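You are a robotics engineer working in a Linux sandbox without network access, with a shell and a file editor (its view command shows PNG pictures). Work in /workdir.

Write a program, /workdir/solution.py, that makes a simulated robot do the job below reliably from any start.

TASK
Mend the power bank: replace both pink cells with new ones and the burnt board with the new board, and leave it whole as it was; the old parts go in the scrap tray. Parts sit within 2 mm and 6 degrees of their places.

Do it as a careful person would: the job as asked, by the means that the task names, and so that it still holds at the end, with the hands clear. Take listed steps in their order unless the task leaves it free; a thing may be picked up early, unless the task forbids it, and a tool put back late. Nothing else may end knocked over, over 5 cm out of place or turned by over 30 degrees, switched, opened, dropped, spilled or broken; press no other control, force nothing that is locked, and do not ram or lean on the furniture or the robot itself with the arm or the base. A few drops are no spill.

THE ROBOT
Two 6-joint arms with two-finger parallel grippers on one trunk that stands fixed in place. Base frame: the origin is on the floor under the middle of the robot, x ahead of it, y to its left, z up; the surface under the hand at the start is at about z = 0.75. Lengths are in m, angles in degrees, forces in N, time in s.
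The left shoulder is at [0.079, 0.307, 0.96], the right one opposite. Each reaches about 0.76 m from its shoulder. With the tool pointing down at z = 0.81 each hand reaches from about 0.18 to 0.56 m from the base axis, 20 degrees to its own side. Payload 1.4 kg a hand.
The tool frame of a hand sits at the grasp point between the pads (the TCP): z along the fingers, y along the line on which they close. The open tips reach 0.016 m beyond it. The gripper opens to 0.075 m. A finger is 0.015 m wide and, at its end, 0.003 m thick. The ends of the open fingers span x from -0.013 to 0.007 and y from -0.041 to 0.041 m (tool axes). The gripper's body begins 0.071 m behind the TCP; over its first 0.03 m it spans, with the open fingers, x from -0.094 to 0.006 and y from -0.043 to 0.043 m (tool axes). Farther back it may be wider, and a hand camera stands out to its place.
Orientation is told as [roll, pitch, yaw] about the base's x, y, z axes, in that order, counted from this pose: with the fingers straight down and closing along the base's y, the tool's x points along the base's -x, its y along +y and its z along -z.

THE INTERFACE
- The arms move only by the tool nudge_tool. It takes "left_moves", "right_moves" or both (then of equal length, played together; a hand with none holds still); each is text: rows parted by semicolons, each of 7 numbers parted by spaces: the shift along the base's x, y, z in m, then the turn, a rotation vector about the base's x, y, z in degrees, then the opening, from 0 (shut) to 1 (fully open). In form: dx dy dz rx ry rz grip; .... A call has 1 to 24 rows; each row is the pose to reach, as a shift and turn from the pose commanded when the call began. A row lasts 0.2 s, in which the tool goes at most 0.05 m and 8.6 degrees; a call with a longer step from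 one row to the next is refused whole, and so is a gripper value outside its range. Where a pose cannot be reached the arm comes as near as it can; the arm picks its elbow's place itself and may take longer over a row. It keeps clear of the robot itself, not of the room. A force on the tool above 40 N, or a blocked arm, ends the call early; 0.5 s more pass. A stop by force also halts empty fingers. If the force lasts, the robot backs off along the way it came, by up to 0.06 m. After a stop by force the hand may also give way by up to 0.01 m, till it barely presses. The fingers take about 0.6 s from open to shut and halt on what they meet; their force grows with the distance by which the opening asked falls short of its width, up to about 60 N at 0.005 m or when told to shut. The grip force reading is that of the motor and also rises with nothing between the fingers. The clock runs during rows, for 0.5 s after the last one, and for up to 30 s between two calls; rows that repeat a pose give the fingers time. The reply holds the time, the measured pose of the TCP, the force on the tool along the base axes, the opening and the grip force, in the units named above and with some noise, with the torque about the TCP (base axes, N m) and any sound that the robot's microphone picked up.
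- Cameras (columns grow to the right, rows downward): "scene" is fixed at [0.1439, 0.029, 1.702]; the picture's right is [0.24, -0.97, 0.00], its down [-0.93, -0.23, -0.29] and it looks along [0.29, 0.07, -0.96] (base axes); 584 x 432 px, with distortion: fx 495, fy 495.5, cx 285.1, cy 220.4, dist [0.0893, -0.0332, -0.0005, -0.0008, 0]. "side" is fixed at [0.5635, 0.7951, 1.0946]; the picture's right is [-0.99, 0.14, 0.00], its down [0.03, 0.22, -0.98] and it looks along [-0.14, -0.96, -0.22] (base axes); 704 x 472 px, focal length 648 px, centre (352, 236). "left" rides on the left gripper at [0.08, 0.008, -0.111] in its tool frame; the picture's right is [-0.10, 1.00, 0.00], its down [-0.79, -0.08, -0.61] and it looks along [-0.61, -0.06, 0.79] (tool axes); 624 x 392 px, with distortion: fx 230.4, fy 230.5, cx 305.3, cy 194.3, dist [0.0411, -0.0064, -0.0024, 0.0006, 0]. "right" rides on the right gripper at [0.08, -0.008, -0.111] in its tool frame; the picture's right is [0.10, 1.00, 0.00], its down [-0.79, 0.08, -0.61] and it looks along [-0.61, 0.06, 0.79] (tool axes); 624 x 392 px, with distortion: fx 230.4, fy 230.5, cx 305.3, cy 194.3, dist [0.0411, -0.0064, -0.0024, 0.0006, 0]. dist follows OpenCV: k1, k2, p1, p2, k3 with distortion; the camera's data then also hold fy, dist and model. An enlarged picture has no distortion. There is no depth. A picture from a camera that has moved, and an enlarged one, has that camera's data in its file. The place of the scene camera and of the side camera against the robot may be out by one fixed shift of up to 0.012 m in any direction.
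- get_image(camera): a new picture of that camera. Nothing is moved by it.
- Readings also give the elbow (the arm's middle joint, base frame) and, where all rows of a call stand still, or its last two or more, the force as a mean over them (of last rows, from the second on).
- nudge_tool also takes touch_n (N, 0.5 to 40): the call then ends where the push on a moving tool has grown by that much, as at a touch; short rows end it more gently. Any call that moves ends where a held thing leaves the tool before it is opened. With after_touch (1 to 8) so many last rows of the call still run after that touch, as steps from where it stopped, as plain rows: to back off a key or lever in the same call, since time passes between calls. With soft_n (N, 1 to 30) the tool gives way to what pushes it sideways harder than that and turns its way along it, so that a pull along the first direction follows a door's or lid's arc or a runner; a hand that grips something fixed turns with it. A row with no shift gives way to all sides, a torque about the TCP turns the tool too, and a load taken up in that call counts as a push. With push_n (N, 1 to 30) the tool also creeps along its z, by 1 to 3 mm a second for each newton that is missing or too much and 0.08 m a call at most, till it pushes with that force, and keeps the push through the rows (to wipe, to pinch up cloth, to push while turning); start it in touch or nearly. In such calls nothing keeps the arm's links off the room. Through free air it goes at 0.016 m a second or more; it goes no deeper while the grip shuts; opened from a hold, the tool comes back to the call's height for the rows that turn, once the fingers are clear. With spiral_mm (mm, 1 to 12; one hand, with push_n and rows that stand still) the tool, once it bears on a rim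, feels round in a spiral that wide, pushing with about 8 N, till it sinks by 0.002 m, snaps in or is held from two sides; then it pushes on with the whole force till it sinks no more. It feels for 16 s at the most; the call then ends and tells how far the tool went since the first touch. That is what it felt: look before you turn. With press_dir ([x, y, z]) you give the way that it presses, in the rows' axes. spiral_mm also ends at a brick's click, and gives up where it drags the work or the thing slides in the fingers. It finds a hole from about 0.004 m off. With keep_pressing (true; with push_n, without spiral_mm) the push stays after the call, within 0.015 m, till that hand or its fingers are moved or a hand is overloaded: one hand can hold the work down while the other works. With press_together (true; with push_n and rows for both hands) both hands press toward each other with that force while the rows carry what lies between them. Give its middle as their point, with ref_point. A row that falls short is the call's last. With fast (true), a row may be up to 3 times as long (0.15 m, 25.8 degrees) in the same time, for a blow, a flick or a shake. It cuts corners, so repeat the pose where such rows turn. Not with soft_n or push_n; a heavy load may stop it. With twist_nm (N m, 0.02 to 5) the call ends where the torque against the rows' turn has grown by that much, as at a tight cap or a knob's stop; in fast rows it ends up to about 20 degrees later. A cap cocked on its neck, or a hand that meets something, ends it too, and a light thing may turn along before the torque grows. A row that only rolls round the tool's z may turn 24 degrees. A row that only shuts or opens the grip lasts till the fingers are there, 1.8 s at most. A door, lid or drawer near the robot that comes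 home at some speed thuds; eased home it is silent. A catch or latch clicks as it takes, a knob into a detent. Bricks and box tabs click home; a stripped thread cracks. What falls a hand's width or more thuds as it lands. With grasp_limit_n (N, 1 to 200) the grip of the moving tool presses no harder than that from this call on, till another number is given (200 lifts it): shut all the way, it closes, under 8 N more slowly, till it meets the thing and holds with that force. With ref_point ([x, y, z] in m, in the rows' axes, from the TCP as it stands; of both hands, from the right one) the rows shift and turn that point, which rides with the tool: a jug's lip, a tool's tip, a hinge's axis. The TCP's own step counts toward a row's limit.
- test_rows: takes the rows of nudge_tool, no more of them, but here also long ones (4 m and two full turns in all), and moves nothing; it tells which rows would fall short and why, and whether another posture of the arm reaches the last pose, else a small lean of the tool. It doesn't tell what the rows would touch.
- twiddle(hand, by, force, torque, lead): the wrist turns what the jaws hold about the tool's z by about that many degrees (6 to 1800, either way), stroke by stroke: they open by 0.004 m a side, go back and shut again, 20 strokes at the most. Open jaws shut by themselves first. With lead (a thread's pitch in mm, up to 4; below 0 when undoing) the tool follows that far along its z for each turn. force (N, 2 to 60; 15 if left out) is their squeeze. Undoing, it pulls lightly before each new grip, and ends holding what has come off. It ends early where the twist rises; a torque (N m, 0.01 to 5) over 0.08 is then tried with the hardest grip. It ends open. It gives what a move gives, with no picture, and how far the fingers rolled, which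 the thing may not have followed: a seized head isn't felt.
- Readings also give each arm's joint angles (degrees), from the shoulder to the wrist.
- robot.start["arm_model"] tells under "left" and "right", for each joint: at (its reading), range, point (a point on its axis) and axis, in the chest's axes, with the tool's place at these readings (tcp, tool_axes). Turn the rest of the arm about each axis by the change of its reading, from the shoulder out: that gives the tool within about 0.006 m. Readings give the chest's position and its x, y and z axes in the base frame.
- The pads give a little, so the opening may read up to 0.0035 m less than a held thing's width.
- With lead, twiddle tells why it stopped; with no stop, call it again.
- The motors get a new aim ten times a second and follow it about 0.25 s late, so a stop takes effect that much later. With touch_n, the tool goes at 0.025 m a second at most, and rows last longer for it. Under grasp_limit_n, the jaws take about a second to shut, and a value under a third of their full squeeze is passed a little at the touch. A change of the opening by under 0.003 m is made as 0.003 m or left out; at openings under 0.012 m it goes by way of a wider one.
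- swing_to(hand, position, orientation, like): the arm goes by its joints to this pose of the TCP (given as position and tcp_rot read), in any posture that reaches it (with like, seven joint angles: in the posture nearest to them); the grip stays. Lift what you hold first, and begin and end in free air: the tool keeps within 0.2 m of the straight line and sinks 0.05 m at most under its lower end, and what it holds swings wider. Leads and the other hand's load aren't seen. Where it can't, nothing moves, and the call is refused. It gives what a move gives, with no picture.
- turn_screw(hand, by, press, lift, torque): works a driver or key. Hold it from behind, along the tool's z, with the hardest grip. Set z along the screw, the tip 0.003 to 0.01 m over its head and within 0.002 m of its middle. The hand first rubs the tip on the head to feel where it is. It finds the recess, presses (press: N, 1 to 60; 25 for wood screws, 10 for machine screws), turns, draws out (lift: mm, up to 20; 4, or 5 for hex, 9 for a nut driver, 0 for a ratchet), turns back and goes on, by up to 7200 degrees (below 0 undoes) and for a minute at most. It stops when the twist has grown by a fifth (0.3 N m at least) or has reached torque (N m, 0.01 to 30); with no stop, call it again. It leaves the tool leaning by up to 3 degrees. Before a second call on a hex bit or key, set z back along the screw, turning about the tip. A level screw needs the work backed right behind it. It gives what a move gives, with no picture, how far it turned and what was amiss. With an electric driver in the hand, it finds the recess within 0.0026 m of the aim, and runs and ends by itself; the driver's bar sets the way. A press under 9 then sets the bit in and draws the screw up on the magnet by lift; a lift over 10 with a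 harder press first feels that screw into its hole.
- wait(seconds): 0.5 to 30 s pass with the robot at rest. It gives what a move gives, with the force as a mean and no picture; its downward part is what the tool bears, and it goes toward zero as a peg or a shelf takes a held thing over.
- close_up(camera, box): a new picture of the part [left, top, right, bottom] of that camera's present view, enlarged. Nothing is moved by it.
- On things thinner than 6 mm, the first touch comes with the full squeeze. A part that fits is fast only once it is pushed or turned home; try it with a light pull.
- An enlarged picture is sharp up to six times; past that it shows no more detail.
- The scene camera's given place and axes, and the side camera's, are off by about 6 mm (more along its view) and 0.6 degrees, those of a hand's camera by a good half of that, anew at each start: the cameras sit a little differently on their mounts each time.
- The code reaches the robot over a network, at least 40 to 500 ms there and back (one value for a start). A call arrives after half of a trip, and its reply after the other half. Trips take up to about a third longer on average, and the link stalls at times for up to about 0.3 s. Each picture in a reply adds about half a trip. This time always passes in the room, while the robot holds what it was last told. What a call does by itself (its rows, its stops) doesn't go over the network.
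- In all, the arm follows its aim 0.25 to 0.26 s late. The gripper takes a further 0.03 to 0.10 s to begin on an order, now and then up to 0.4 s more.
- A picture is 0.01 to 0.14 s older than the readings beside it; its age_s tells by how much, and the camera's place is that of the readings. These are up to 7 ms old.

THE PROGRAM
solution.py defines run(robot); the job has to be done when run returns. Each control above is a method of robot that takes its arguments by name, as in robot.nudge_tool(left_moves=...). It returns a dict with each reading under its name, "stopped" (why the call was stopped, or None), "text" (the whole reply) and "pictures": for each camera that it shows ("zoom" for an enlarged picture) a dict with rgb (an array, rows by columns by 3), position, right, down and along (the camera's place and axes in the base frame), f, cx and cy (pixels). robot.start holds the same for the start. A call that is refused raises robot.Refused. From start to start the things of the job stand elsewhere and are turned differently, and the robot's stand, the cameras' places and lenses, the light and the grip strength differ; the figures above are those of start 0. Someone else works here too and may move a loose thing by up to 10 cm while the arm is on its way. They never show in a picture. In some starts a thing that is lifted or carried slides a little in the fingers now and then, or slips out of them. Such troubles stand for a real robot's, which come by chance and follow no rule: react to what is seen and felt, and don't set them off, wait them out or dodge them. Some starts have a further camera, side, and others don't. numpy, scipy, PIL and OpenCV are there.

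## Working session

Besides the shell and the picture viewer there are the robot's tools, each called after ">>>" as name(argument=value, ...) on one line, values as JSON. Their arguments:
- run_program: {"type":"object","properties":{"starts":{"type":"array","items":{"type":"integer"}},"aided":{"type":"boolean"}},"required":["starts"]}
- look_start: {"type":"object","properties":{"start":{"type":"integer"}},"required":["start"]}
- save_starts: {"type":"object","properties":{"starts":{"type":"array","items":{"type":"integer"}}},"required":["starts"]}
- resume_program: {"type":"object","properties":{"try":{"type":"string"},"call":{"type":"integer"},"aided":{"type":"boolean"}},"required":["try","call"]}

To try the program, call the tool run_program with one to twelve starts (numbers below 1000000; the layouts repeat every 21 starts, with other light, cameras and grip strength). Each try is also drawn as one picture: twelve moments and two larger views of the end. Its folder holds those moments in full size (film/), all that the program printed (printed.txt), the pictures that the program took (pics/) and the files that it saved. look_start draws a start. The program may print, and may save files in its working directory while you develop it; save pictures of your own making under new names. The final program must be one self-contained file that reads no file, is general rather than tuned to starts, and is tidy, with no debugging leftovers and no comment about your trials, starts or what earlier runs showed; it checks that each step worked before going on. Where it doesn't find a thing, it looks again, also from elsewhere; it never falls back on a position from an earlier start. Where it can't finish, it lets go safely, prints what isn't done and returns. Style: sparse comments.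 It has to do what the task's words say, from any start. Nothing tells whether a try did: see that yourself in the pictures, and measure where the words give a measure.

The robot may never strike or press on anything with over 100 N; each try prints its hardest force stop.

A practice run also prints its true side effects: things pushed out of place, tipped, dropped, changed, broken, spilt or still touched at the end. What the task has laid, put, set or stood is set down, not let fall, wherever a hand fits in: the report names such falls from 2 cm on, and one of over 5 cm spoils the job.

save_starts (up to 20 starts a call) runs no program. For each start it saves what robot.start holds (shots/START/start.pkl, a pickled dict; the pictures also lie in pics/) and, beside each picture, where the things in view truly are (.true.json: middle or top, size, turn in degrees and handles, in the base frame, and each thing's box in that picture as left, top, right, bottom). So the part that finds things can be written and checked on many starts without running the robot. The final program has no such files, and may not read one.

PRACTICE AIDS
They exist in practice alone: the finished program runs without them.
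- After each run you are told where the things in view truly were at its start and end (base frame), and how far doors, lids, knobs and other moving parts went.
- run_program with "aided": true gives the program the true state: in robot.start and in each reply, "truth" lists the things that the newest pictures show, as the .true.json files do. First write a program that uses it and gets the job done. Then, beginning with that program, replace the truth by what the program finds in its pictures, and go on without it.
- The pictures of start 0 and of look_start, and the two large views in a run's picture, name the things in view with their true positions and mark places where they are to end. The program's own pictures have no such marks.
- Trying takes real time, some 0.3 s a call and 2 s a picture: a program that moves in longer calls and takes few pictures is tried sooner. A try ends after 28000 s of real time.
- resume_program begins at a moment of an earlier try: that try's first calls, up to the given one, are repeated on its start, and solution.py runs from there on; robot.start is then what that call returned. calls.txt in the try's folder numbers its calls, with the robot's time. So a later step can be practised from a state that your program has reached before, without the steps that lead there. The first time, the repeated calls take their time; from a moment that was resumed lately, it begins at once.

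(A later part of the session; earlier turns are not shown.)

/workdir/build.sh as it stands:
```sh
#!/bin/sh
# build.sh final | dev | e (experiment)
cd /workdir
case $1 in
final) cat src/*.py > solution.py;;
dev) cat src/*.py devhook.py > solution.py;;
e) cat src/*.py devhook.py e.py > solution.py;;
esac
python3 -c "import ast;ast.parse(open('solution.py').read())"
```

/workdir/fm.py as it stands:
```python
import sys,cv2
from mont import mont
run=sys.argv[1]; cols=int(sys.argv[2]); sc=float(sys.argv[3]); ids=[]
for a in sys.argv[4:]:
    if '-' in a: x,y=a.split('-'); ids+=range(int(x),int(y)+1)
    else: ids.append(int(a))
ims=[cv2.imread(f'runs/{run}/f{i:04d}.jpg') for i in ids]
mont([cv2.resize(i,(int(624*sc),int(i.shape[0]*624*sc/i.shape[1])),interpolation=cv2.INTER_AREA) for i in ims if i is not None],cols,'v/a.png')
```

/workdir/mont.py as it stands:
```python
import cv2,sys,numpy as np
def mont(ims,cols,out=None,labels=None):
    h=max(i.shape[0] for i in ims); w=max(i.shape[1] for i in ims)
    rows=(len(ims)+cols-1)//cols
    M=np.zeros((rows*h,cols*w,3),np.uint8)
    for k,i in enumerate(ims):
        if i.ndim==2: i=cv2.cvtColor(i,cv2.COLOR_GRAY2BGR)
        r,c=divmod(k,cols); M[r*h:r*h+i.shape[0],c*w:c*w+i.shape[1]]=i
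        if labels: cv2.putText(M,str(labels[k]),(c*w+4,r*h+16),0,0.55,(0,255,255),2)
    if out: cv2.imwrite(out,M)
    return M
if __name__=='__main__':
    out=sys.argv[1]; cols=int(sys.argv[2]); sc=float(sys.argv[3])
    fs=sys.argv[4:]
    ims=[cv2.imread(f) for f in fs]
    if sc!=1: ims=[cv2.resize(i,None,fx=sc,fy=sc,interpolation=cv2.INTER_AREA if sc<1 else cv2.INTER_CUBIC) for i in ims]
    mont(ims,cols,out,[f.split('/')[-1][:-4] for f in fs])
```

>>> run_program(starts=[9], aided=true)

```text
start 9: the program ran to its end; ended at 275 s after 243 calls; force stops 0; side effects: none; picture: runs/019_start9/film.png
truly, at the start (base frame, m): power bank case middle [0.412, -0.057, 0.763], turned -92.0 degrees; new board middle [0.439, 0.094, 0.766], turned -70.0 degrees; new green cell middle [0.559, -0.13, 0.759], turned 34.0 degrees; new green cell middle [0.282, 0.107, 0.759], turned -116.0 degrees; white power bank lid middle [0.412, -0.043, 0.768], turned -92.0 degrees; burnt board middle [0.413, -0.006, 0.763], turned -92.0 degrees; scrap tray top [0.405, -0.215, 0.754], turned -90.0 degrees; red scrap tray middle [0.405, -0.215, 0.765], turned -90.0 degrees; white spares tray middle [0.414, 0.128, 0.756], turned -70.0 degrees; large water bottle middle [0.638, -0.371, 0.907], turned -50.0 degrees; blue bottle cap middle [0.638, -0.371, 1.061], turned -50.0 degrees; warmer switch middle [0.587, 0.064, 0.783], slid to -0.0 (shut 0.0, open 0.016)
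truly, at the end (base frame, m): power bank case middle [0.474, -0.048, 0.763], turned -94.0 degrees; new board middle [0.439, 0.094, 0.766], turned -70.0 degrees; new green cell middle [0.559, -0.13, 0.759], turned 34.0 degrees; new green cell middle [0.282, 0.107, 0.759], turned -116.0 degrees; yellow cell clip middle [0.327, -0.029, 0.775], turned -90.0 degrees; white power bank lid middle [0.326, -0.031, 0.759], turned -92.0 degrees; pink cell middle [0.339, 0.053, 0.759], turned -92.0 degrees; pink cell middle [0.525, 0.104, 0.759], turned -93.0 degrees; burnt board middle [0.387, 0.039, 0.757], turned -92.0 degrees; scrap tray top [0.405, -0.215, 0.754], turned -90.0 degrees; red scrap tray middle [0.405, -0.215, 0.765], turned -90.0 degrees; white spares tray middle [0.414, 0.128, 0.756], turned -70.0 degrees; warmer switch middle [0.587, 0.064, 0.783], slid to -0.0 (shut 0.0, open 0.016); screen warmer middle [0.67, 0.13, 0.785], turned -90.0 degrees; antistatic brush middle [0.518, 0.499, 0.804], turned -86.0 degrees; white glue spreader middle [0.75, -0.111, 0.753], turned -82.0 degrees
truly, parts that move: warmer switch slides from 0 (shut) to 16 (open) mm: -0 at the start, -0 to -0 on the way, -0 at the end
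eft measure:power bank 0.70 217 [-0.5 -0.5 -0.5 -0.2 -0.  -0.1]
  servo [ 1.  -1.4  1.5 -0.2 -0.2 -0.1]
   fit 66 c188 left measure:power bank 0.72 225 [ 0.3  0.1 -0.1 -0.2 -0.1 -0.1]
  servo [-0.2  0.4  0.7 -0.3  0.1 -0.1]
   fit 67 c190 left measure:power bank 0.71 212 [ 0.9  0.7 -0.4 -0.2  0.   0.1]
  servo [-0.   1.4 -1.1  0.1  0.   0.2]
   fit 68 c192 left measure:power bank 0.68 200 [ 0.2  0.1  0.2 -0.2  0.   0.1]
  servo [ 0.3 -0.4  0.2 -0.1 -0.2  0.1]
   fit 69 c194 left measure:power bank 0.67 182 [-0.1  0.4 -0.6 -0.1  0.  -0. ]
  servo [-0.8  0.1 -0.9  0.1  0.1  0. ]
   fit 70 c196 left measure:power bank 0.68 187 [-0.4 -0.2 -0.  -0.1  0.  -0.1]
  servo [-0.7  0.2 -1.1  0.2  0.2 -0.1]
   fit 71 c198 left measure:power bank 0.67 181 [-0.1 -0.7  0.3 -0.1 -0.  -0. ]
  servo [-1.  -0.4 -0.9  0.1  0.1  0. ]
grip 16.9
  pull 6 [ 0.4  0.4  0.2  0.  -0.  -0. ] [-0.3  0.7  1.6] 16.9
  >> c201 nudge_tool None ['heard: pop']
  pull 12 [-1.   0.4  0.8  0.2  0.2 -0.1] [-0.5  1.1  3.7] 16.9
  pull 18 [-2.   0.1  5.6  0.3  0.4 -0.2] [-0.3  1.1  3.3] 16.9
  pull 24 [-1.9  0.8 12.2  0.5  0.8 -0.1] [0.1 0.5 1.3] 16.9
   fit 72 c205 left measure_held:c2 0.94 63 [ 0.9  2.   1.5  1.1  0.2 -0.5]
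   fit 73 c206 left measure:power bank 0.82 174 [ 1.  -0.5 -0.2 -0.  -0.2  0.2]
set 10 [-0.12  2.22  8.94 -0.13  0.05  0.05] [-0.23 -0.16  1.1 ]
set 2 [ 0.5   1.73  1.25 -0.02  0.23 -0.02] [ 0.31 -0.23 -0.65]
set -3 [ 1.82 -1.27 -0.31 -0.25 -0.22 -0.05] [ 0.54 -0.38 -3.1 ]
   fit 74 c214 left measure:c2 0.95 101 [ 2.  -1.8 -0.9  0.7 -0.   0.3]
   fit 75 c220 left measure:power bank 0.72 180 [-0.  -0.5  2.  -0.4 -0.2 -0.5]
   fit 76 c222 left measure:power bank 0.01 1 [ 0.1 -0.2  0.1 -0.  -0.  -0. ]
   fit 77 c224 left measure:power bank 0.07 47 [ 5.   0.5  0.5 -0.2 -0.2 -0.1]
   fit 78 c226 left measure:power bank 0.10 52 [ 3.7  0.4  1.  -0.1 -0.2  0. ]
   fit 79 c228 left measure:power bank 0.10 50 [ 4.2  1.4  0.4  0.  -0.2  0.4]
   fit 80 c230 left measure:power bank 0.07 20 [ 1.1  2.3 -0.6  0.2  0.  -0.1]
   fit 81 c233 scene measure:power bank 0.00 0 [-0.2  0.1  0.   0.   0.   0. ]
   fit 82 c235 right measure:power bank 0.03 9 [ 6.2 -0.7  0.7  0.1 -0.6 -0.9]
   fit 83 c237 right measure:power bank 0.11 37 [ 3.1 -0.3  1.3  0.  -0.3 -0.4]
   fit 84 c239 right measure:power bank 0.01 2 [ 1.3  0.4  0.2  0.  -0.2 -0.2]
   fit 85 c241 right measure:power bank 0.08 27 [ 2.4 -0.5  0.5 -0.  -0.1 -0.4]
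   fit 86 c243 right measure:power bank 0.06 28 [ 3.3  1.2  2.4  0.3 -0.7 -0.1]
```

```bash
cd /workdir && grep -v "  servo\|pull [0-9]* \[.\?.\?0\.[0-9]" runs/019_start9/printed.txt | sed -n '22,200p' | cut -c1-150
```

```text
   fit 18 c43 left measure:power bank 0.91 239 [-0.6 -0.8  0.1  0.   0.1 -0.1]
   fit 19 c45 left measure:power bank 0.91 238 [ 0.5  0.2  0.5 -0.   0.1  0. ]
  >> c46 nudge_tool None ['heard: pop']
grip 57.2
   fit 20 c47 left measure:power bank 0.88 200 [ 0.3 -0.2  0.1 -0.   0.1 -0.1]
   fit 21 c52 left measure_held:lid 0.97 139 [ 0.6  0.1  0.1 -0.1  0.2 -0. ]
set 10 [-0.85  0.69 10.36 -0.04  0.01 -0.17] [0.11 0.14 0.25]
set 4 [ 0.64  0.2   3.99  0.04 -0.27  0.24] [-0.1   0.16  0.81]
set 0 [-0.14 -0.06  0.25  0.15 -0.09  0.07] [-0.04 -0.24  0.19]
set -4 [ 0.13 -0.78 -0.14 -0.14  0.01 -0.27] [ 0.35 -0.86 -3.51]
   fit 22 c64 left measure:lid 1.00 180 [ 0.1 -0.5 -0.1  0.   0.2 -0.2]
   fit 23 c66 left measure:power bank 0.76 515 [ 0.1  2.   1.2  0.5 -0.1 -0. ]
   fit 24 c70 right measure:power bank 0.64 366 [-0.6 -2.   1.5 -0.4 -0.2 -0.6]
   fit 25 c72 right measure:power bank 0.61 326 [ 0.5 -1.6  0.8 -0.4 -0.1 -0.3]
   fit 26 c74 right measure:power bank 0.60 317 [ 1.  -1.3  0.7 -0.4 -0.1 -0.2]
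   fit 27 c76 right measure:power bank 0.61 324 [ 0.5 -1.2  0.5 -0.4  0.  -0.2]
touch [-0.72  0.43 -1.25 -0.82  0.06  0.23] [ 0.6   0.57 -1.78]
pressed [-0.57  3.22  4.05  0.28 -0.04  0.33] [ -0.18   0.21 -24.13]
   fit 28 c80 left measure:power bank 0.78 512 [0.8 2.2 0.5 0.6 0.1 0.4]
   fit 29 c82 left measure:power bank 0.78 520 [0.6 0.5 0.9 0.5 0.1 0.1]
   fit 30 c84 left measure:power bank 0.79 515 [ 0.1 -0.1  0.5  0.6  0.1 -0. ]
   fit 31 c86 left measure:power bank 0.80 524 [-0.8  0.2  0.3  0.7  0.1  0. ]
   fit 32 c88 left measure:power bank 0.78 507 [0.7 0.6 0.2 0.6 0.1 0.1]
   fit 33 c90 left measure:power bank 0.76 487 [-0.2 -0.1  0.   0.6 -0.  -0. ]
   fit 34 c92 left measure:power bank 0.77 492 [-0.2  0.5 -0.2  0.5  0.   0. ]
   fit 35 c94 left measure:power bank 0.75 471 [ 0.1 -0.   0.4  0.4  0.   0. ]
   fit 36 c96 left measure:power bank 0.75 476 [-0.2 -0.6  0.6  0.4 -0.  -0. ]
grip 50.0
  >> c99 nudge_tool None ['heard: pop']
  pull 18 [-1.   0.2 14.3  0.2  0.2 -0.1] [-0.3  0.5  2.6] 50.0
   fit 37 c102 left measure_held:clip 0.75 65 [ 0.5  0.  -0.3  2.   0.3 -0.5]
set 10 [-1.25  1.84  8.56  0.12  0.27 -0.04] [ 0.14 -0.23 -1.41]
set 4 [-0.03 -0.36  4.02  0.1  -0.3  -0.02] [-0.03 -0.16 -0.93]
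set 0 [0.63 0.79 0.26 0.13 0.06 0.14] [ 0.1  -0.47 -1.68]
set -3 [-0.09 -0.32  0.57  0.13 -0.03 -0.02] [ 0.45 -1.27 -4.25]
   fit 38 c111 left measure:clip 0.50 53 [ 0.4  0.8  0.9 -0.   0.1  0.7]
CALLS 111
   fit 39 c114 left measure:power bank 0.76 441 [0.4 3.6 0.8 0.6 0.1 0.1]
   fit 40 c116 left measure:power bank 0.73 413 [0.3 1.2 0.6 0.5 0.1 0.1]
   fit 41 c118 left measure:power bank 0.72 412 [0.4 0.4 0.9 0.5 0.1 0. ]
   fit 42 c120 left measure:power bank 0.72 402 [-0.9 -0.5  0.5  0.5  0.2 -0.1]
   fit 43 c122 left measure:power bank 0.76 418 [-0.8  0.1  0.1  0.5  0.1 -0.1]
   fit 44 c124 left measure:power bank 0.72 371 [-0.2 -0.1  0.3  0.4  0.   0.1]
   fit 45 c126 left measure:power bank 0.73 375 [-0.3  0.3  0.2  0.4 -0.1 -0.1]
   fit 46 c128 left measure:power bank 0.74 379 [ 0.4 -0.1  0.8  0.3 -0.   0. ]
grip 42.5
  >> c131 nudge_tool None ['heard: pop']
  pull 12 [ 1.1 -1.3  8.7 -0.1 -0.1 -0.1] [-0.3  0.5  1.7] 42.5
   fit 47 c134 left measure_held:b 0.49 61 [ 0.4 -1.5 -0.1 -0.9  1.5 -2.4]
   fit 48 c135 left measure:power bank 0.78 199 [-0.1 -1.   0.8  0.6  0.2 -0.5]
set 10 [ 0.99  0.13 11.71 -0.21 -0.02 -0.1 ] [ 0.14 -0.32 -1.61]
set 2 [-0.61 -0.07  3.89  0.1   0.25 -0.09] [ 0.62 -0.6  -3.75]
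set -3 [-0.37  0.01  3.73 -0.    0.16 -0.06] [ 1.24 -1.26 -7.46]
   fit 49 c143 left measure:b 0.35 65 [ 0.  -5.2  0.4 -0.   0.6  3.5]
   fit 50 c146 left measure:power bank 0.81 290 [ 0.7 -1.5  1.5  0.5  0.2 -0.2]
   fit 51 c148 left measure:power bank 0.81 255 [ 0.1  0.3  0.2  0.6  0.3 -0.1]
   fit 52 c150 left measure:power bank 0.81 261 [0.4 0.1 0.6 0.6 0.2 0.1]
   fit 53 c152 left measure:power bank 0.81 270 [ 0.2  0.1  0.3  0.5  0.2 -0. ]
   fit 54 c154 left measure:power bank 0.79 255 [ 0.1  0.3 -0.1  0.5  0.2  0.1]
   fit 55 c156 left measure:power bank 0.82 252 [0.4 0.6 0.3 0.4 0.2 0.1]
   fit 56 c158 left measure:power bank 0.82 252 [ 0.3 -0.2  0.8  0.4  0.1 -0. ]
   fit 57 c160 left measure:power bank 0.80 243 [ 0.4  0.8 -0.3  0.4  0.2  0.1]
   fit 58 c162 left measure:power bank 0.83 246 [ 0.   0.2 -0.1  0.4  0.2  0.1]
   fit 59 c164 left measure:power bank 0.79 246 [ 0.2  0.1  0.2  0.4  0.1 -0. ]
grip 16.9
  pull 6 [-0.   0.   0.3  0.   0.  -0. ] [0.  0.6 1.5] 16.9
  >> c167 nudge_tool None ['heard: pop']
   fit 60 c170 left measure_held:c1 1.00 68 [ 1.7  0.2  0.6  0.7  0.3 -0.6]
   fit 61 c171 left measure:power bank 0.74 164 [ 0.9 -0.3  0.7  0.1 -0.  -0.5]
set 10 [-1.91  2.09  7.24  0.37  0.29  0.13] [ 0.04 -0.29 -1.  ]
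set 2 [-1.72  2.52  0.56  0.48  0.38  0.1 ] [ 0.14 -0.58 -1.01]
set -3 [-1.49  1.06 -0.33  0.18  0.29 -0.18] [ 0.56 -1.34 -3.53]
   fit 62 c179 left measure:c1 0.96 102 [-1.4 -0.  -0.9  0.6  0.   0.1]
   fit 63 c182 left measure:power bank 0.81 278 [-1.3 -2.3  0.1 -0.1 -0.2  0.1]
   fit 64 c184 left measure:power bank 0.68 211 [-0.4 -1.2 -0.4 -0.2 -0.1 -0.4]
   fit 65 c186 left measure:power bank 0.70 217 [-0.5 -0.5 -0.5 -0.2 -0.  -0.1]
   fit 66 c188 left measure:power bank 0.72 225 [ 0.3  0.1 -0.1 -0.2 -0.1 -0.1]
   fit 67 c190 left measure:power bank 0.71 212 [ 0.9  0.7 -0.4 -0.2  0.   0.1]
   fit 68 c192 left measure:power bank 0.68 200 [ 0.2  0.1  0.2 -0.2  0.   0.1]
   fit 69 c194 left measure:power bank 0.67 182 [-0.1  0.4 -0.6 -0.1  0.  -0. ]
   fit 70 c196 left measure:power bank 0.68 187 [-0.4 -0.2 -0.  -0.1  0.  -0.1]
   fit 71 c198 left measure:power bank 0.67 181 [-0.1 -0.7  0.3 -0.1 -0.  -0. ]
grip 16.9
  >> c201 nudge_tool None ['heard: pop']
  pull 12 [-1.   0.4  0.8  0.2  0.2 -0.1] [-0.5  1.1  3.7] 16.9
  pull 18 [-2.   0.1  5.6  0.3  0.4 -0.2] [-0.3  1.1  3.3] 16.9
  pull 24 [-1.9  0.8 12.2  0.5  0.8 -0.1] [0.1 0.5 1.3] 16.9
   fit 72 c205 left measure_held:c2 0.94 63 [ 0.9  2.   1.5  1.1  0.2 -0.5]
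   fit 73 c206 left measure:power bank 0.82 174 [ 1.  -0.5 -0.2 -0.  -0.2  0.2]
set 10 [-0.12  2.22  8.94 -0.13  0.05  0.05] [-0.23 -0.16  1.1 ]
set 2 [ 0.5   1.73  1.25 -0.02  0.23 -0.02] [ 0.31 -0.23 -0.65]
set -3 [ 1.82 -1.27 -0.31 -0.25 -0.22 -0.05] [ 0.54 -0.38 -3.1 ]
   fit 74 c214 left measure:c2 0.95 101 [ 2.  -1.8 -0.9  0.7 -0.   0.3]
   fit 75 c220 left measure:power bank 0.72 180 [-0.  -0.5  2.  -0.4 -0.2 -0.5]
   fit 76 c222 left measure:power bank 0.01 1 [ 0.1 -0.2  0.1 -0.  -0.  -0. ]
   fit 77 c224 left measure:power bank 0.07 47 [ 5.   0.5  0.5 -0.2 -0.2 -0.1]
   fit 78 c226 left measure:power bank 0.10 52 [ 3.7  0.4  1.  -0.1 -0.2  0. ]
   fit 79 c228 left measure:power bank 0.10 50 [ 4.2  1.4  0.4  0.  -0.2  0.4]
   fit 80 c230 left measure:power bank 0.07 20 [ 1.1  2.3 -0.6  0.2  0.  -0.1]
   fit 81 c233 scene measure:power bank 0.00 0 [-0.2  0.1  0.   0.   0.   0. ]
   fit 82 c235 right measure:power bank 0.03 9 [ 6.2 -0.7  0.7  0.1 -0.6 -0.9]
   fit 83 c237 right measure:power bank 0.11 37 [ 3.1 -0.3  1.3  0.  -0.3 -0.4]
   fit 84 c239 right measure:power bank 0.01 2 [ 1.3  0.4  0.2  0.  -0.2 -0.2]
   fit 85 c241 right measure:power bank 0.08 27 [ 2.4 -0.5  0.5 -0.  -0.1 -0.4]
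   fit 86 c243 right measure:power bank 0.06 28 [ 3.3  1.2  2.4  0.3 -0.7 -0.1]
```

```bash
cd /workdir
python3 fm.py 019_start9 3 1 36 37 38 46 47 49 59 60 75 76 77 79
```

```text
(no output)
```

View /workdir/v/a.png

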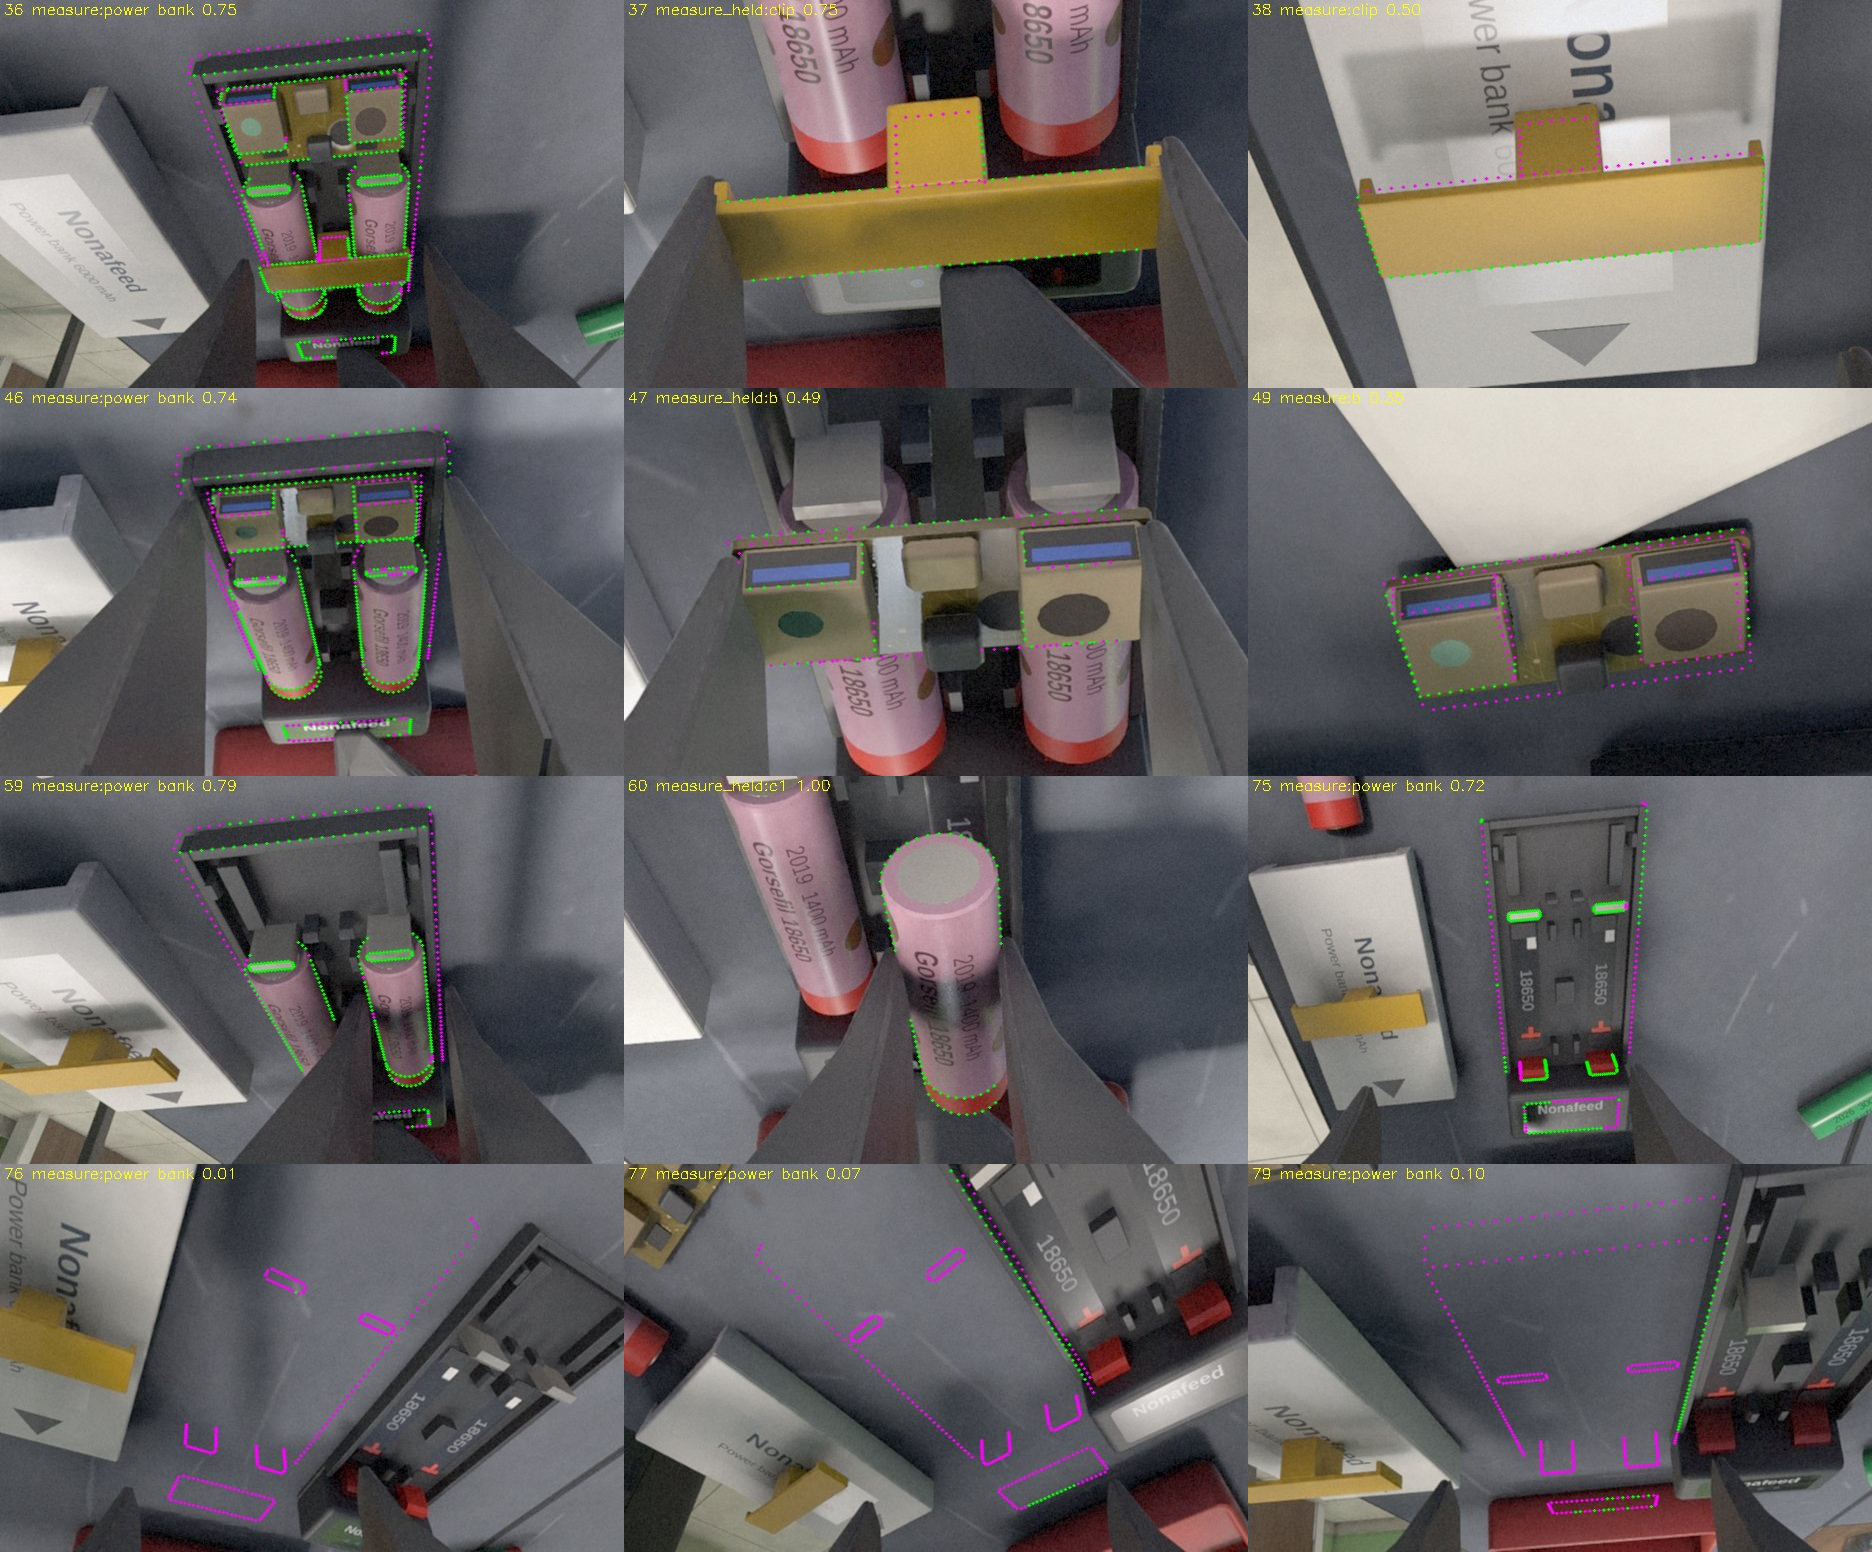

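```bash
cd /workdir && ls && cat build.sh && cat src/a_geom.py src/b_arm.py
```

```text
b2.py
base.py
build.sh
dev.py
devhook.py
e.py
fits_012_start18.pkl
fits_012_start9.pkl
fm.py
mont.py
pics
runs
shots
solution.py
src
start0
t1.py
t2.py
t3.py
t4.py
t5.py
t6.py
t7.py
t8.py
v
#!/bin/sh
# build.sh final | dev | e (experiment)
cd /workdir
case $1 in
final) cat src/*.py > solution.py;;
dev) cat src/*.py devhook.py > solution.py;;
e) cat src/*.py devhook.py e.py > solution.py;;
esac
python3 -c "import ast;ast.parse(open('solution.py').read())"
"""Mend the power bank: open it, swap both cells and the board, and close it again."""
import copy
import functools
import itertools
import math

import cv2
import numpy as np
from scipy.spatial import ConvexHull
from scipy.spatial.transform import Rotation

MM = 1e-3
DEG = math.pi / 180
HANDS = ("left", "right")
SIDE = {"left": 1, "right": -1}
UP = np.array([0.0, 0.0, 1.0])


class Trouble(Exception):
    """A step did not work out."""


# ---------------------------------------------------------------- poses

def rot(vector):
    return cv2.Rodrigues(np.asarray(vector, float).reshape(3, 1))[0]


def rotvec(R):
    return Rotation.from_matrix(R[:3, :3]).as_rotvec()


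def pose(p=(0, 0, 0), R=None):
    T = np.eye(4)
    T[:3, 3] = p
    if R is not None:
        T[:3, :3] = R[:3, :3]
    return T


def turn(axis, degrees):
    c, s = math.cos(degrees * DEG), math.sin(degrees * DEG)
    i, j = (axis + 1) % 3, (axis + 2) % 3
    T = np.eye(4)
    T[i, i], T[i, j], T[j, i], T[j, j] = c, -s, s, c
    return T


def flat(x, y, z, yaw):
    return pose((x, y, z), turn(2, yaw))


def inv(T):
    return pose(-T[:3, :3].T @ T[:3, 3], T[:3, :3].T)


def apply(T, P):
    return np.asarray(P, float) @ T[:3, :3].T + T[:3, 3]


def shifted(T, d):
    return pose(T[:3, 3] + d, T)


def nudged(T, step):
    return pose(T[:3, 3] + step[:3], rot(step[3:]) @ T[:3, :3])


def gap(A, B):
    """Shift and turn, in outer axes, that take B to A."""
    return np.r_[A[:3, 3] - B[:3, 3], rotvec(A[:3, :3] @ B[:3, :3].T)]


def yaw_of(T):
    return math.atan2(T[1, 0], T[0, 0]) / DEG


def tilt_of(T):
    return math.acos(min(1.0, max(-1.0, T[2, 2]))) / DEG


def wrap(degrees):
    return (degrees + 180) % 360 - 180


def norm(v):
    return float(np.linalg.norm(v))


def unit(v):
    v = np.asarray(v, float)
    return v / np.maximum(np.linalg.norm(v, axis=-1, keepdims=True), 1e-12)


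class Solid:
    """A convex body, as corners and half-spaces."""

    def __init__(self, corners, planes=None):
        self.corners = np.asarray(corners, float)
        if planes is None:
            planes = np.unique(ConvexHull(self.corners).equations.round(6), axis=0)
        self.planes = planes

    def at(self, T, grow=0.0):
        n = self.planes[:, :3] @ T[:3, :3].T
        return Solid(apply(T, self.corners), np.c_[n, self.planes[:, 3] - n @ T[:3, 3] - grow])

    def distance(self, P):
        return (P @ self.planes[:, :3].T + self.planes[:, 3]).max(axis=-1)

    def hides(self, eye, P, slack=0.4 * MM):
        ray = P - eye
        start = self.planes[:, :3] @ eye + self.planes[:, 3]
        rate = ray @ self.planes[:, :3].T
        rate[np.abs(rate) < 1e-12] = 1e-12
        t = -start / rate
        enter = np.where(rate < 0, t, 0).max(axis=1)
        leave = np.where(rate > 0, t, 1).min(axis=1)
        return (np.minimum(leave, 1) - enter) * np.linalg.norm(ray, axis=1) > slack


def block(x, y, z):
    """A box from its spans in mm."""
    return Solid(np.array(list(itertools.product(x, y, z))) * MM)


def rod(x, radius):
    a = np.arange(12) * math.pi / 6
    return Solid(np.array([(e, radius * math.cos(t), radius * math.sin(t)) for e in x for t in a]) * MM)


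# ---------------------------------------------------------------- the arms

DOWN = np.diag([-1.0, 1.0, -1.0, 1.0])
WRIST = np.array([-0.044, 0.0, -0.1663])
UPPER, FORE, NECK, BEND = 0.264, 0.2522, 0.074, 13.77
LIMITS = np.array([[-148, 173], [-88, 118], [2, 175], [-88, 88], [2, 178], [-118, 118]], float)
STIFFNESS = np.array([80, 80, 80, 10, 10, 10.0]) * DEG
FRICTION = np.array([0.14, 0.30, 0.15, 0.13, 0.22, 0.2])
OPEN, TIP = 75.0, 16.0


def root(hand):
    return np.array([0.06, 0.3 * SIDE[hand], 0.96])


def ik(hand, T):
    """Joint angles for a tool pose, and how much reach is to spare."""
    side = SIDE[hand]
    x, y, z = T[:3, 3] + T[:3, :3] @ WRIST - root(hand)
    heading = math.atan2(y, x) / DEG
    M = (turn(2, -heading) @ T @ DOWN)
    pitch, lean, roll = math.atan2(M[0, 2], M[2, 2]), -math.asin(np.clip(M[1, 2], -1, 1)), math.atan2(M[1, 0], M[1, 1])
    r, z = math.hypot(x, y) - 0.02 + NECK * math.sin(pitch), z + NECK * math.cos(pitch)
    d = math.hypot(r, z)
    e = math.acos(max(-1.0, min(1.0, (d * d - UPPER ** 2 - FORE ** 2) / (2 * UPPER * FORE))))
    shoulder = 90 - (math.atan2(z, r) + math.atan2(FORE * math.sin(e), UPPER + FORE * math.cos(e))) / DEG
    elbow = BEND + e / DEG
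    return np.array([-side * heading, shoulder, elbow, 180 + pitch / DEG - shoulder - elbow,
                     90 + side * lean / DEG, side * roll / DEG]), UPPER + FORE - d


def links(hand, q):
    """Tool pose, the joints' places and the joints' axes."""
    side = SIDE[hand]
    A = turn(2, -side * q[0])
    pitch = q[1] + q[2] + q[3]
    places = [root(hand)]
    for length, rise in ((0.02, 0), (UPPER, 90 - q[1]), (FORE, 90 + BEND - q[1] - q[2]), (NECK, 90 - pitch)):
        places.append(places[-1] + length * (A[:3, 0] * math.cos(rise * DEG) + UP * math.sin(rise * DEG)))
    B = A @ turn(1, pitch - 180)
    T = B @ turn(0, side * (q[4] - 90)) @ turn(2, side * q[5]) @ DOWN
    T[:3, 3] = places[-1] - T[:3, :3] @ WRIST
    axes = [-side * UP, A[:3, 1], A[:3, 1], A[:3, 1], side * B[:3, 0], -side * T[:3, 2]]
    return T, np.array(places + places[-1:]), np.array(axes)


def fk(hand, q):
    return links(hand, q)[0]


def jacobian(hand, q):
    T, places, axes = links(hand, q)
    return np.vstack([np.cross(axes, T[:3, 3] - places).T, axes.T])


def reachable(hand, T, margin=5.0):
    q, spare = ik(hand, T)
    return spare > 0.0015 * margin and bool(np.all((q > LIMITS[:, 0] + margin) & (q < LIMITS[:, 1] - margin)))


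def between(A, B, t):
    return nudged(A, t * gap(B, A))


class Estimate:
    """One Kalman filter for the arms' errors, the cameras' mounts and the places of things."""

    def __init__(self):
        self.P = np.zeros((0, 0))
        self.value, self.slot = {}, {}

    def set(self, key, value, sigma):
        if key not in self.slot:
            self.slot[key] = slice(len(self.P), len(self.P) + 6)
            self.P = np.pad(self.P, (0, 6))
        self.value[key] = value
        self.fade(key, np.zeros(6), sigma)

    def fade(self, key, keep, sigma):
        s = self.slot[key]
        self.P[s] *= keep[:, None]
        self.P[:, s] *= keep
        self.P[s, s] += np.diag(np.square(sigma))

    def matrix(self, parts):
        H = np.zeros((6, len(self.P)))
        for key, block in parts.items():
            H[:, self.slot[key]] = block
        return H

    def doubt(self, parts):
        H = self.matrix(parts)
        return H @ self.P @ H.T

    def update(self, parts, miss, noise):
        H = self.matrix(parts)
        K = self.P @ H.T @ np.linalg.inv(H @ self.P @ H.T + noise)
        step = K @ miss
        keep = np.eye(len(self.P)) - K @ H
        self.P = keep @ self.P @ keep.T + K @ noise @ K.T
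        for key, s in self.slot.items():
            v = self.value[key]
            self.value[key] = nudged(v, step[s]) if v.ndim == 2 else v + step[s]


def sigmas(shift, height, tilt, yaw):
    return np.array([shift * MM, shift * MM, height * MM, tilt * DEG, tilt * DEG, yaw * DEG])


def lever(r):
    """Takes a small motion to the same motion about a point r further on."""
    A = np.eye(6)
    A[:3, 3:] = np.cross(r, np.eye(3))
    return A


class Link:
    """The robot and its latest readings."""

    def __init__(self, robot):
        self.robot = robot
        self.now = dict(robot.start)
        self.heard = ""

    def call(self, name, **arguments):
        reply = getattr(self.robot, name)(**arguments)
        self.now.update(reply)
        self.heard += "".join(line for line in reply.get("text", "").splitlines() if line.startswith("heard"))
        return reply


class Arm:
    PLAY = np.array([0.14, 0.08, 0.08, 0.12, 0.12, 0.12])
    PLAY_SPAN = np.array([0.3, 4, 4, 4, 2, 2])

    def __init__(self, link, estimate, hand):
        self.link, self.estimate, self.hand = link, estimate, hand
        self.opening, self.aim, self.load = OPEN, self.joints, None
        estimate.set((hand, "zero"), np.zeros(6), [1.2, 1.2, 1.2, 2.5, 1.5, 2.0])
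        estimate.set((hand, "play"), np.zeros(6), self.PLAY)
        estimate.set((hand, "mount"), np.eye(4), sigmas(4, 4, 0.4, 0.4))

    @property
    def reading(self):
        now = self.link.now
        R = Rotation.from_euler("xyz", now[self.hand + "_tcp_rot"], degrees=True).as_matrix()
        return pose(now[self.hand + "_position"], R) @ DOWN

    @property
    def joints(self):
        return ik(self.hand, self.reading)[0]

    @property
    def error(self):
        return self.estimate.value[self.hand, "zero"] + self.estimate.value[self.hand, "play"]

    @property
    def q(self):
        return self.joints + self.error

    @property
    def T(self):
        return fk(self.hand, self.q)

    @property
    def width(self):
        return self.link.now[self.hand + "_gripper_width"] / MM

    @property
    def force(self):
        """The force that the soft joints put on what the tool touches."""
        J = jacobian(self.hand, self.joints)[:3]
        torque = (self.aim - self.joints) * STIFFNESS
        w = 1 / (FRICTION * STIFFNESS)
        return np.linalg.lstsq((J * w).T, torque * w, rcond=None)[0]

    def settle(self):
        """Make the commanded pose known again by aiming at the pose that is read."""
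        now = self.link.now
        aim = self.joints
        try:
            self.link.call("swing_to", hand=self.hand, position=list(now[self.hand + "_position"]),
                           orientation=list(now[self.hand + "_tcp_rot"]), like=list(now[self.hand + "_joint angles"]))
        except self.link.robot.Refused:
            pass
        self.aim = aim

    def play(self, aims):
        """Run through joint aims, one row each; False if the arm was stopped."""
        before = self.joints
        done = True
        for i in range(0, len(aims), 18):
            start = fk(self.hand, self.aim)
            rows = [np.r_[gap(fk(self.hand, q), start) / np.repeat([1, DEG], 3), self.opening / OPEN]
                    for q in aims[i:i + 18]]
            text = "; ".join(" ".join("%.6f" % v for v in row) for row in rows)
            reply = self.link.call("nudge_tool", **{self.hand + "_moves": text})
            self.aim = aims[i:i + 18][-1]
            if reply["stopped"] or "out of reach" in reply["text"]:
                self.settle()
                done = False
                break
        keep = np.exp(-np.abs(self.joints - before) / self.PLAY_SPAN)
        self.estimate.value[self.hand, "play"] *= keep
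        self.estimate.fade((self.hand, "play"), keep, self.PLAY * np.sqrt(1 - keep ** 2))
        return done

    def ramp(self, corners, step=0.03, least=3):
        """Move the aim through joint-space corners, easing in and out."""
        knots = [self.aim]
        for corner in corners:
            knots += list(np.linspace(knots[-1], corner, 9)[1:])
        poses = [fk(self.hand, q) for q in knots]
        moves = np.array([gap(b, a) for a, b in zip(poses, poses[1:])])
        rows = np.maximum(np.linalg.norm(moves[:, :3], axis=1) / step,
                          np.linalg.norm(moves[:, 3:], axis=1) / (min(6.5, step / 0.0035) * DEG))
        way = np.r_[0, np.cumsum(rows + 1e-9)]
        count = max(least, math.ceil(way[-1]) + 2)
        speed = np.minimum(np.minimum(np.arange(1, count + 1), np.arange(count, 0, -1)), 3)
        stops = np.cumsum(speed) / speed.sum() * way[-1]
        return self.play(list(np.array([np.interp(stops, way, column) for column in np.array(knots).T]).T))

    def lead(self, change):
        """How far the aim has to lie ahead for the joints to make this change against their friction."""
        lag, way = self.aim - self.joints, np.sign(change)
        ahead = way * np.clip(way * lag, 0.6 * FRICTION, FRICTION + 0.6)
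        return np.where(np.abs(change) > 0.05, ahead, np.clip(lag, -FRICTION - 0.3, FRICTION + 0.3))

    def move(self, T, step=0.012):
        """Take the tool along a straight line to T."""
        start = self.T
        if not reachable(self.hand, T, 0.5):
            raise Trouble("a pose is out of reach")
        count = 1 + int(norm(gap(T, start)[:3]) / 0.01)
        path = [ik(self.hand, between(start, T, (i + 1) / count))[0] - self.error for i in range(count)]
        lead = self.lead(path[-1] - self.joints)
        return self.ramp([q + lead for q in path], step)

    def reach(self, T, within=1.0, tries=4):
        """Move to T and correct till the readings say the tool is there."""
        for _ in range(tries):
            if not self.move(T):
                return False
            if norm(gap(T, self.T)[:3]) < within * MM:
                break
        return True

    def press(self, force, step=0.012):
        """Lean on what the tool touches with this force."""
        J = jacobian(self.hand, self.joints)[:3]
        return self.ramp([self.joints + J.T @ force / STIFFNESS], step)

    def relax(self):
        return self.ramp([self.joints], 0.02)

    def grip(self, opening):
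        self.opening = min(OPEN, max(0.0, opening))
        self.play([self.aim] * 3)
```

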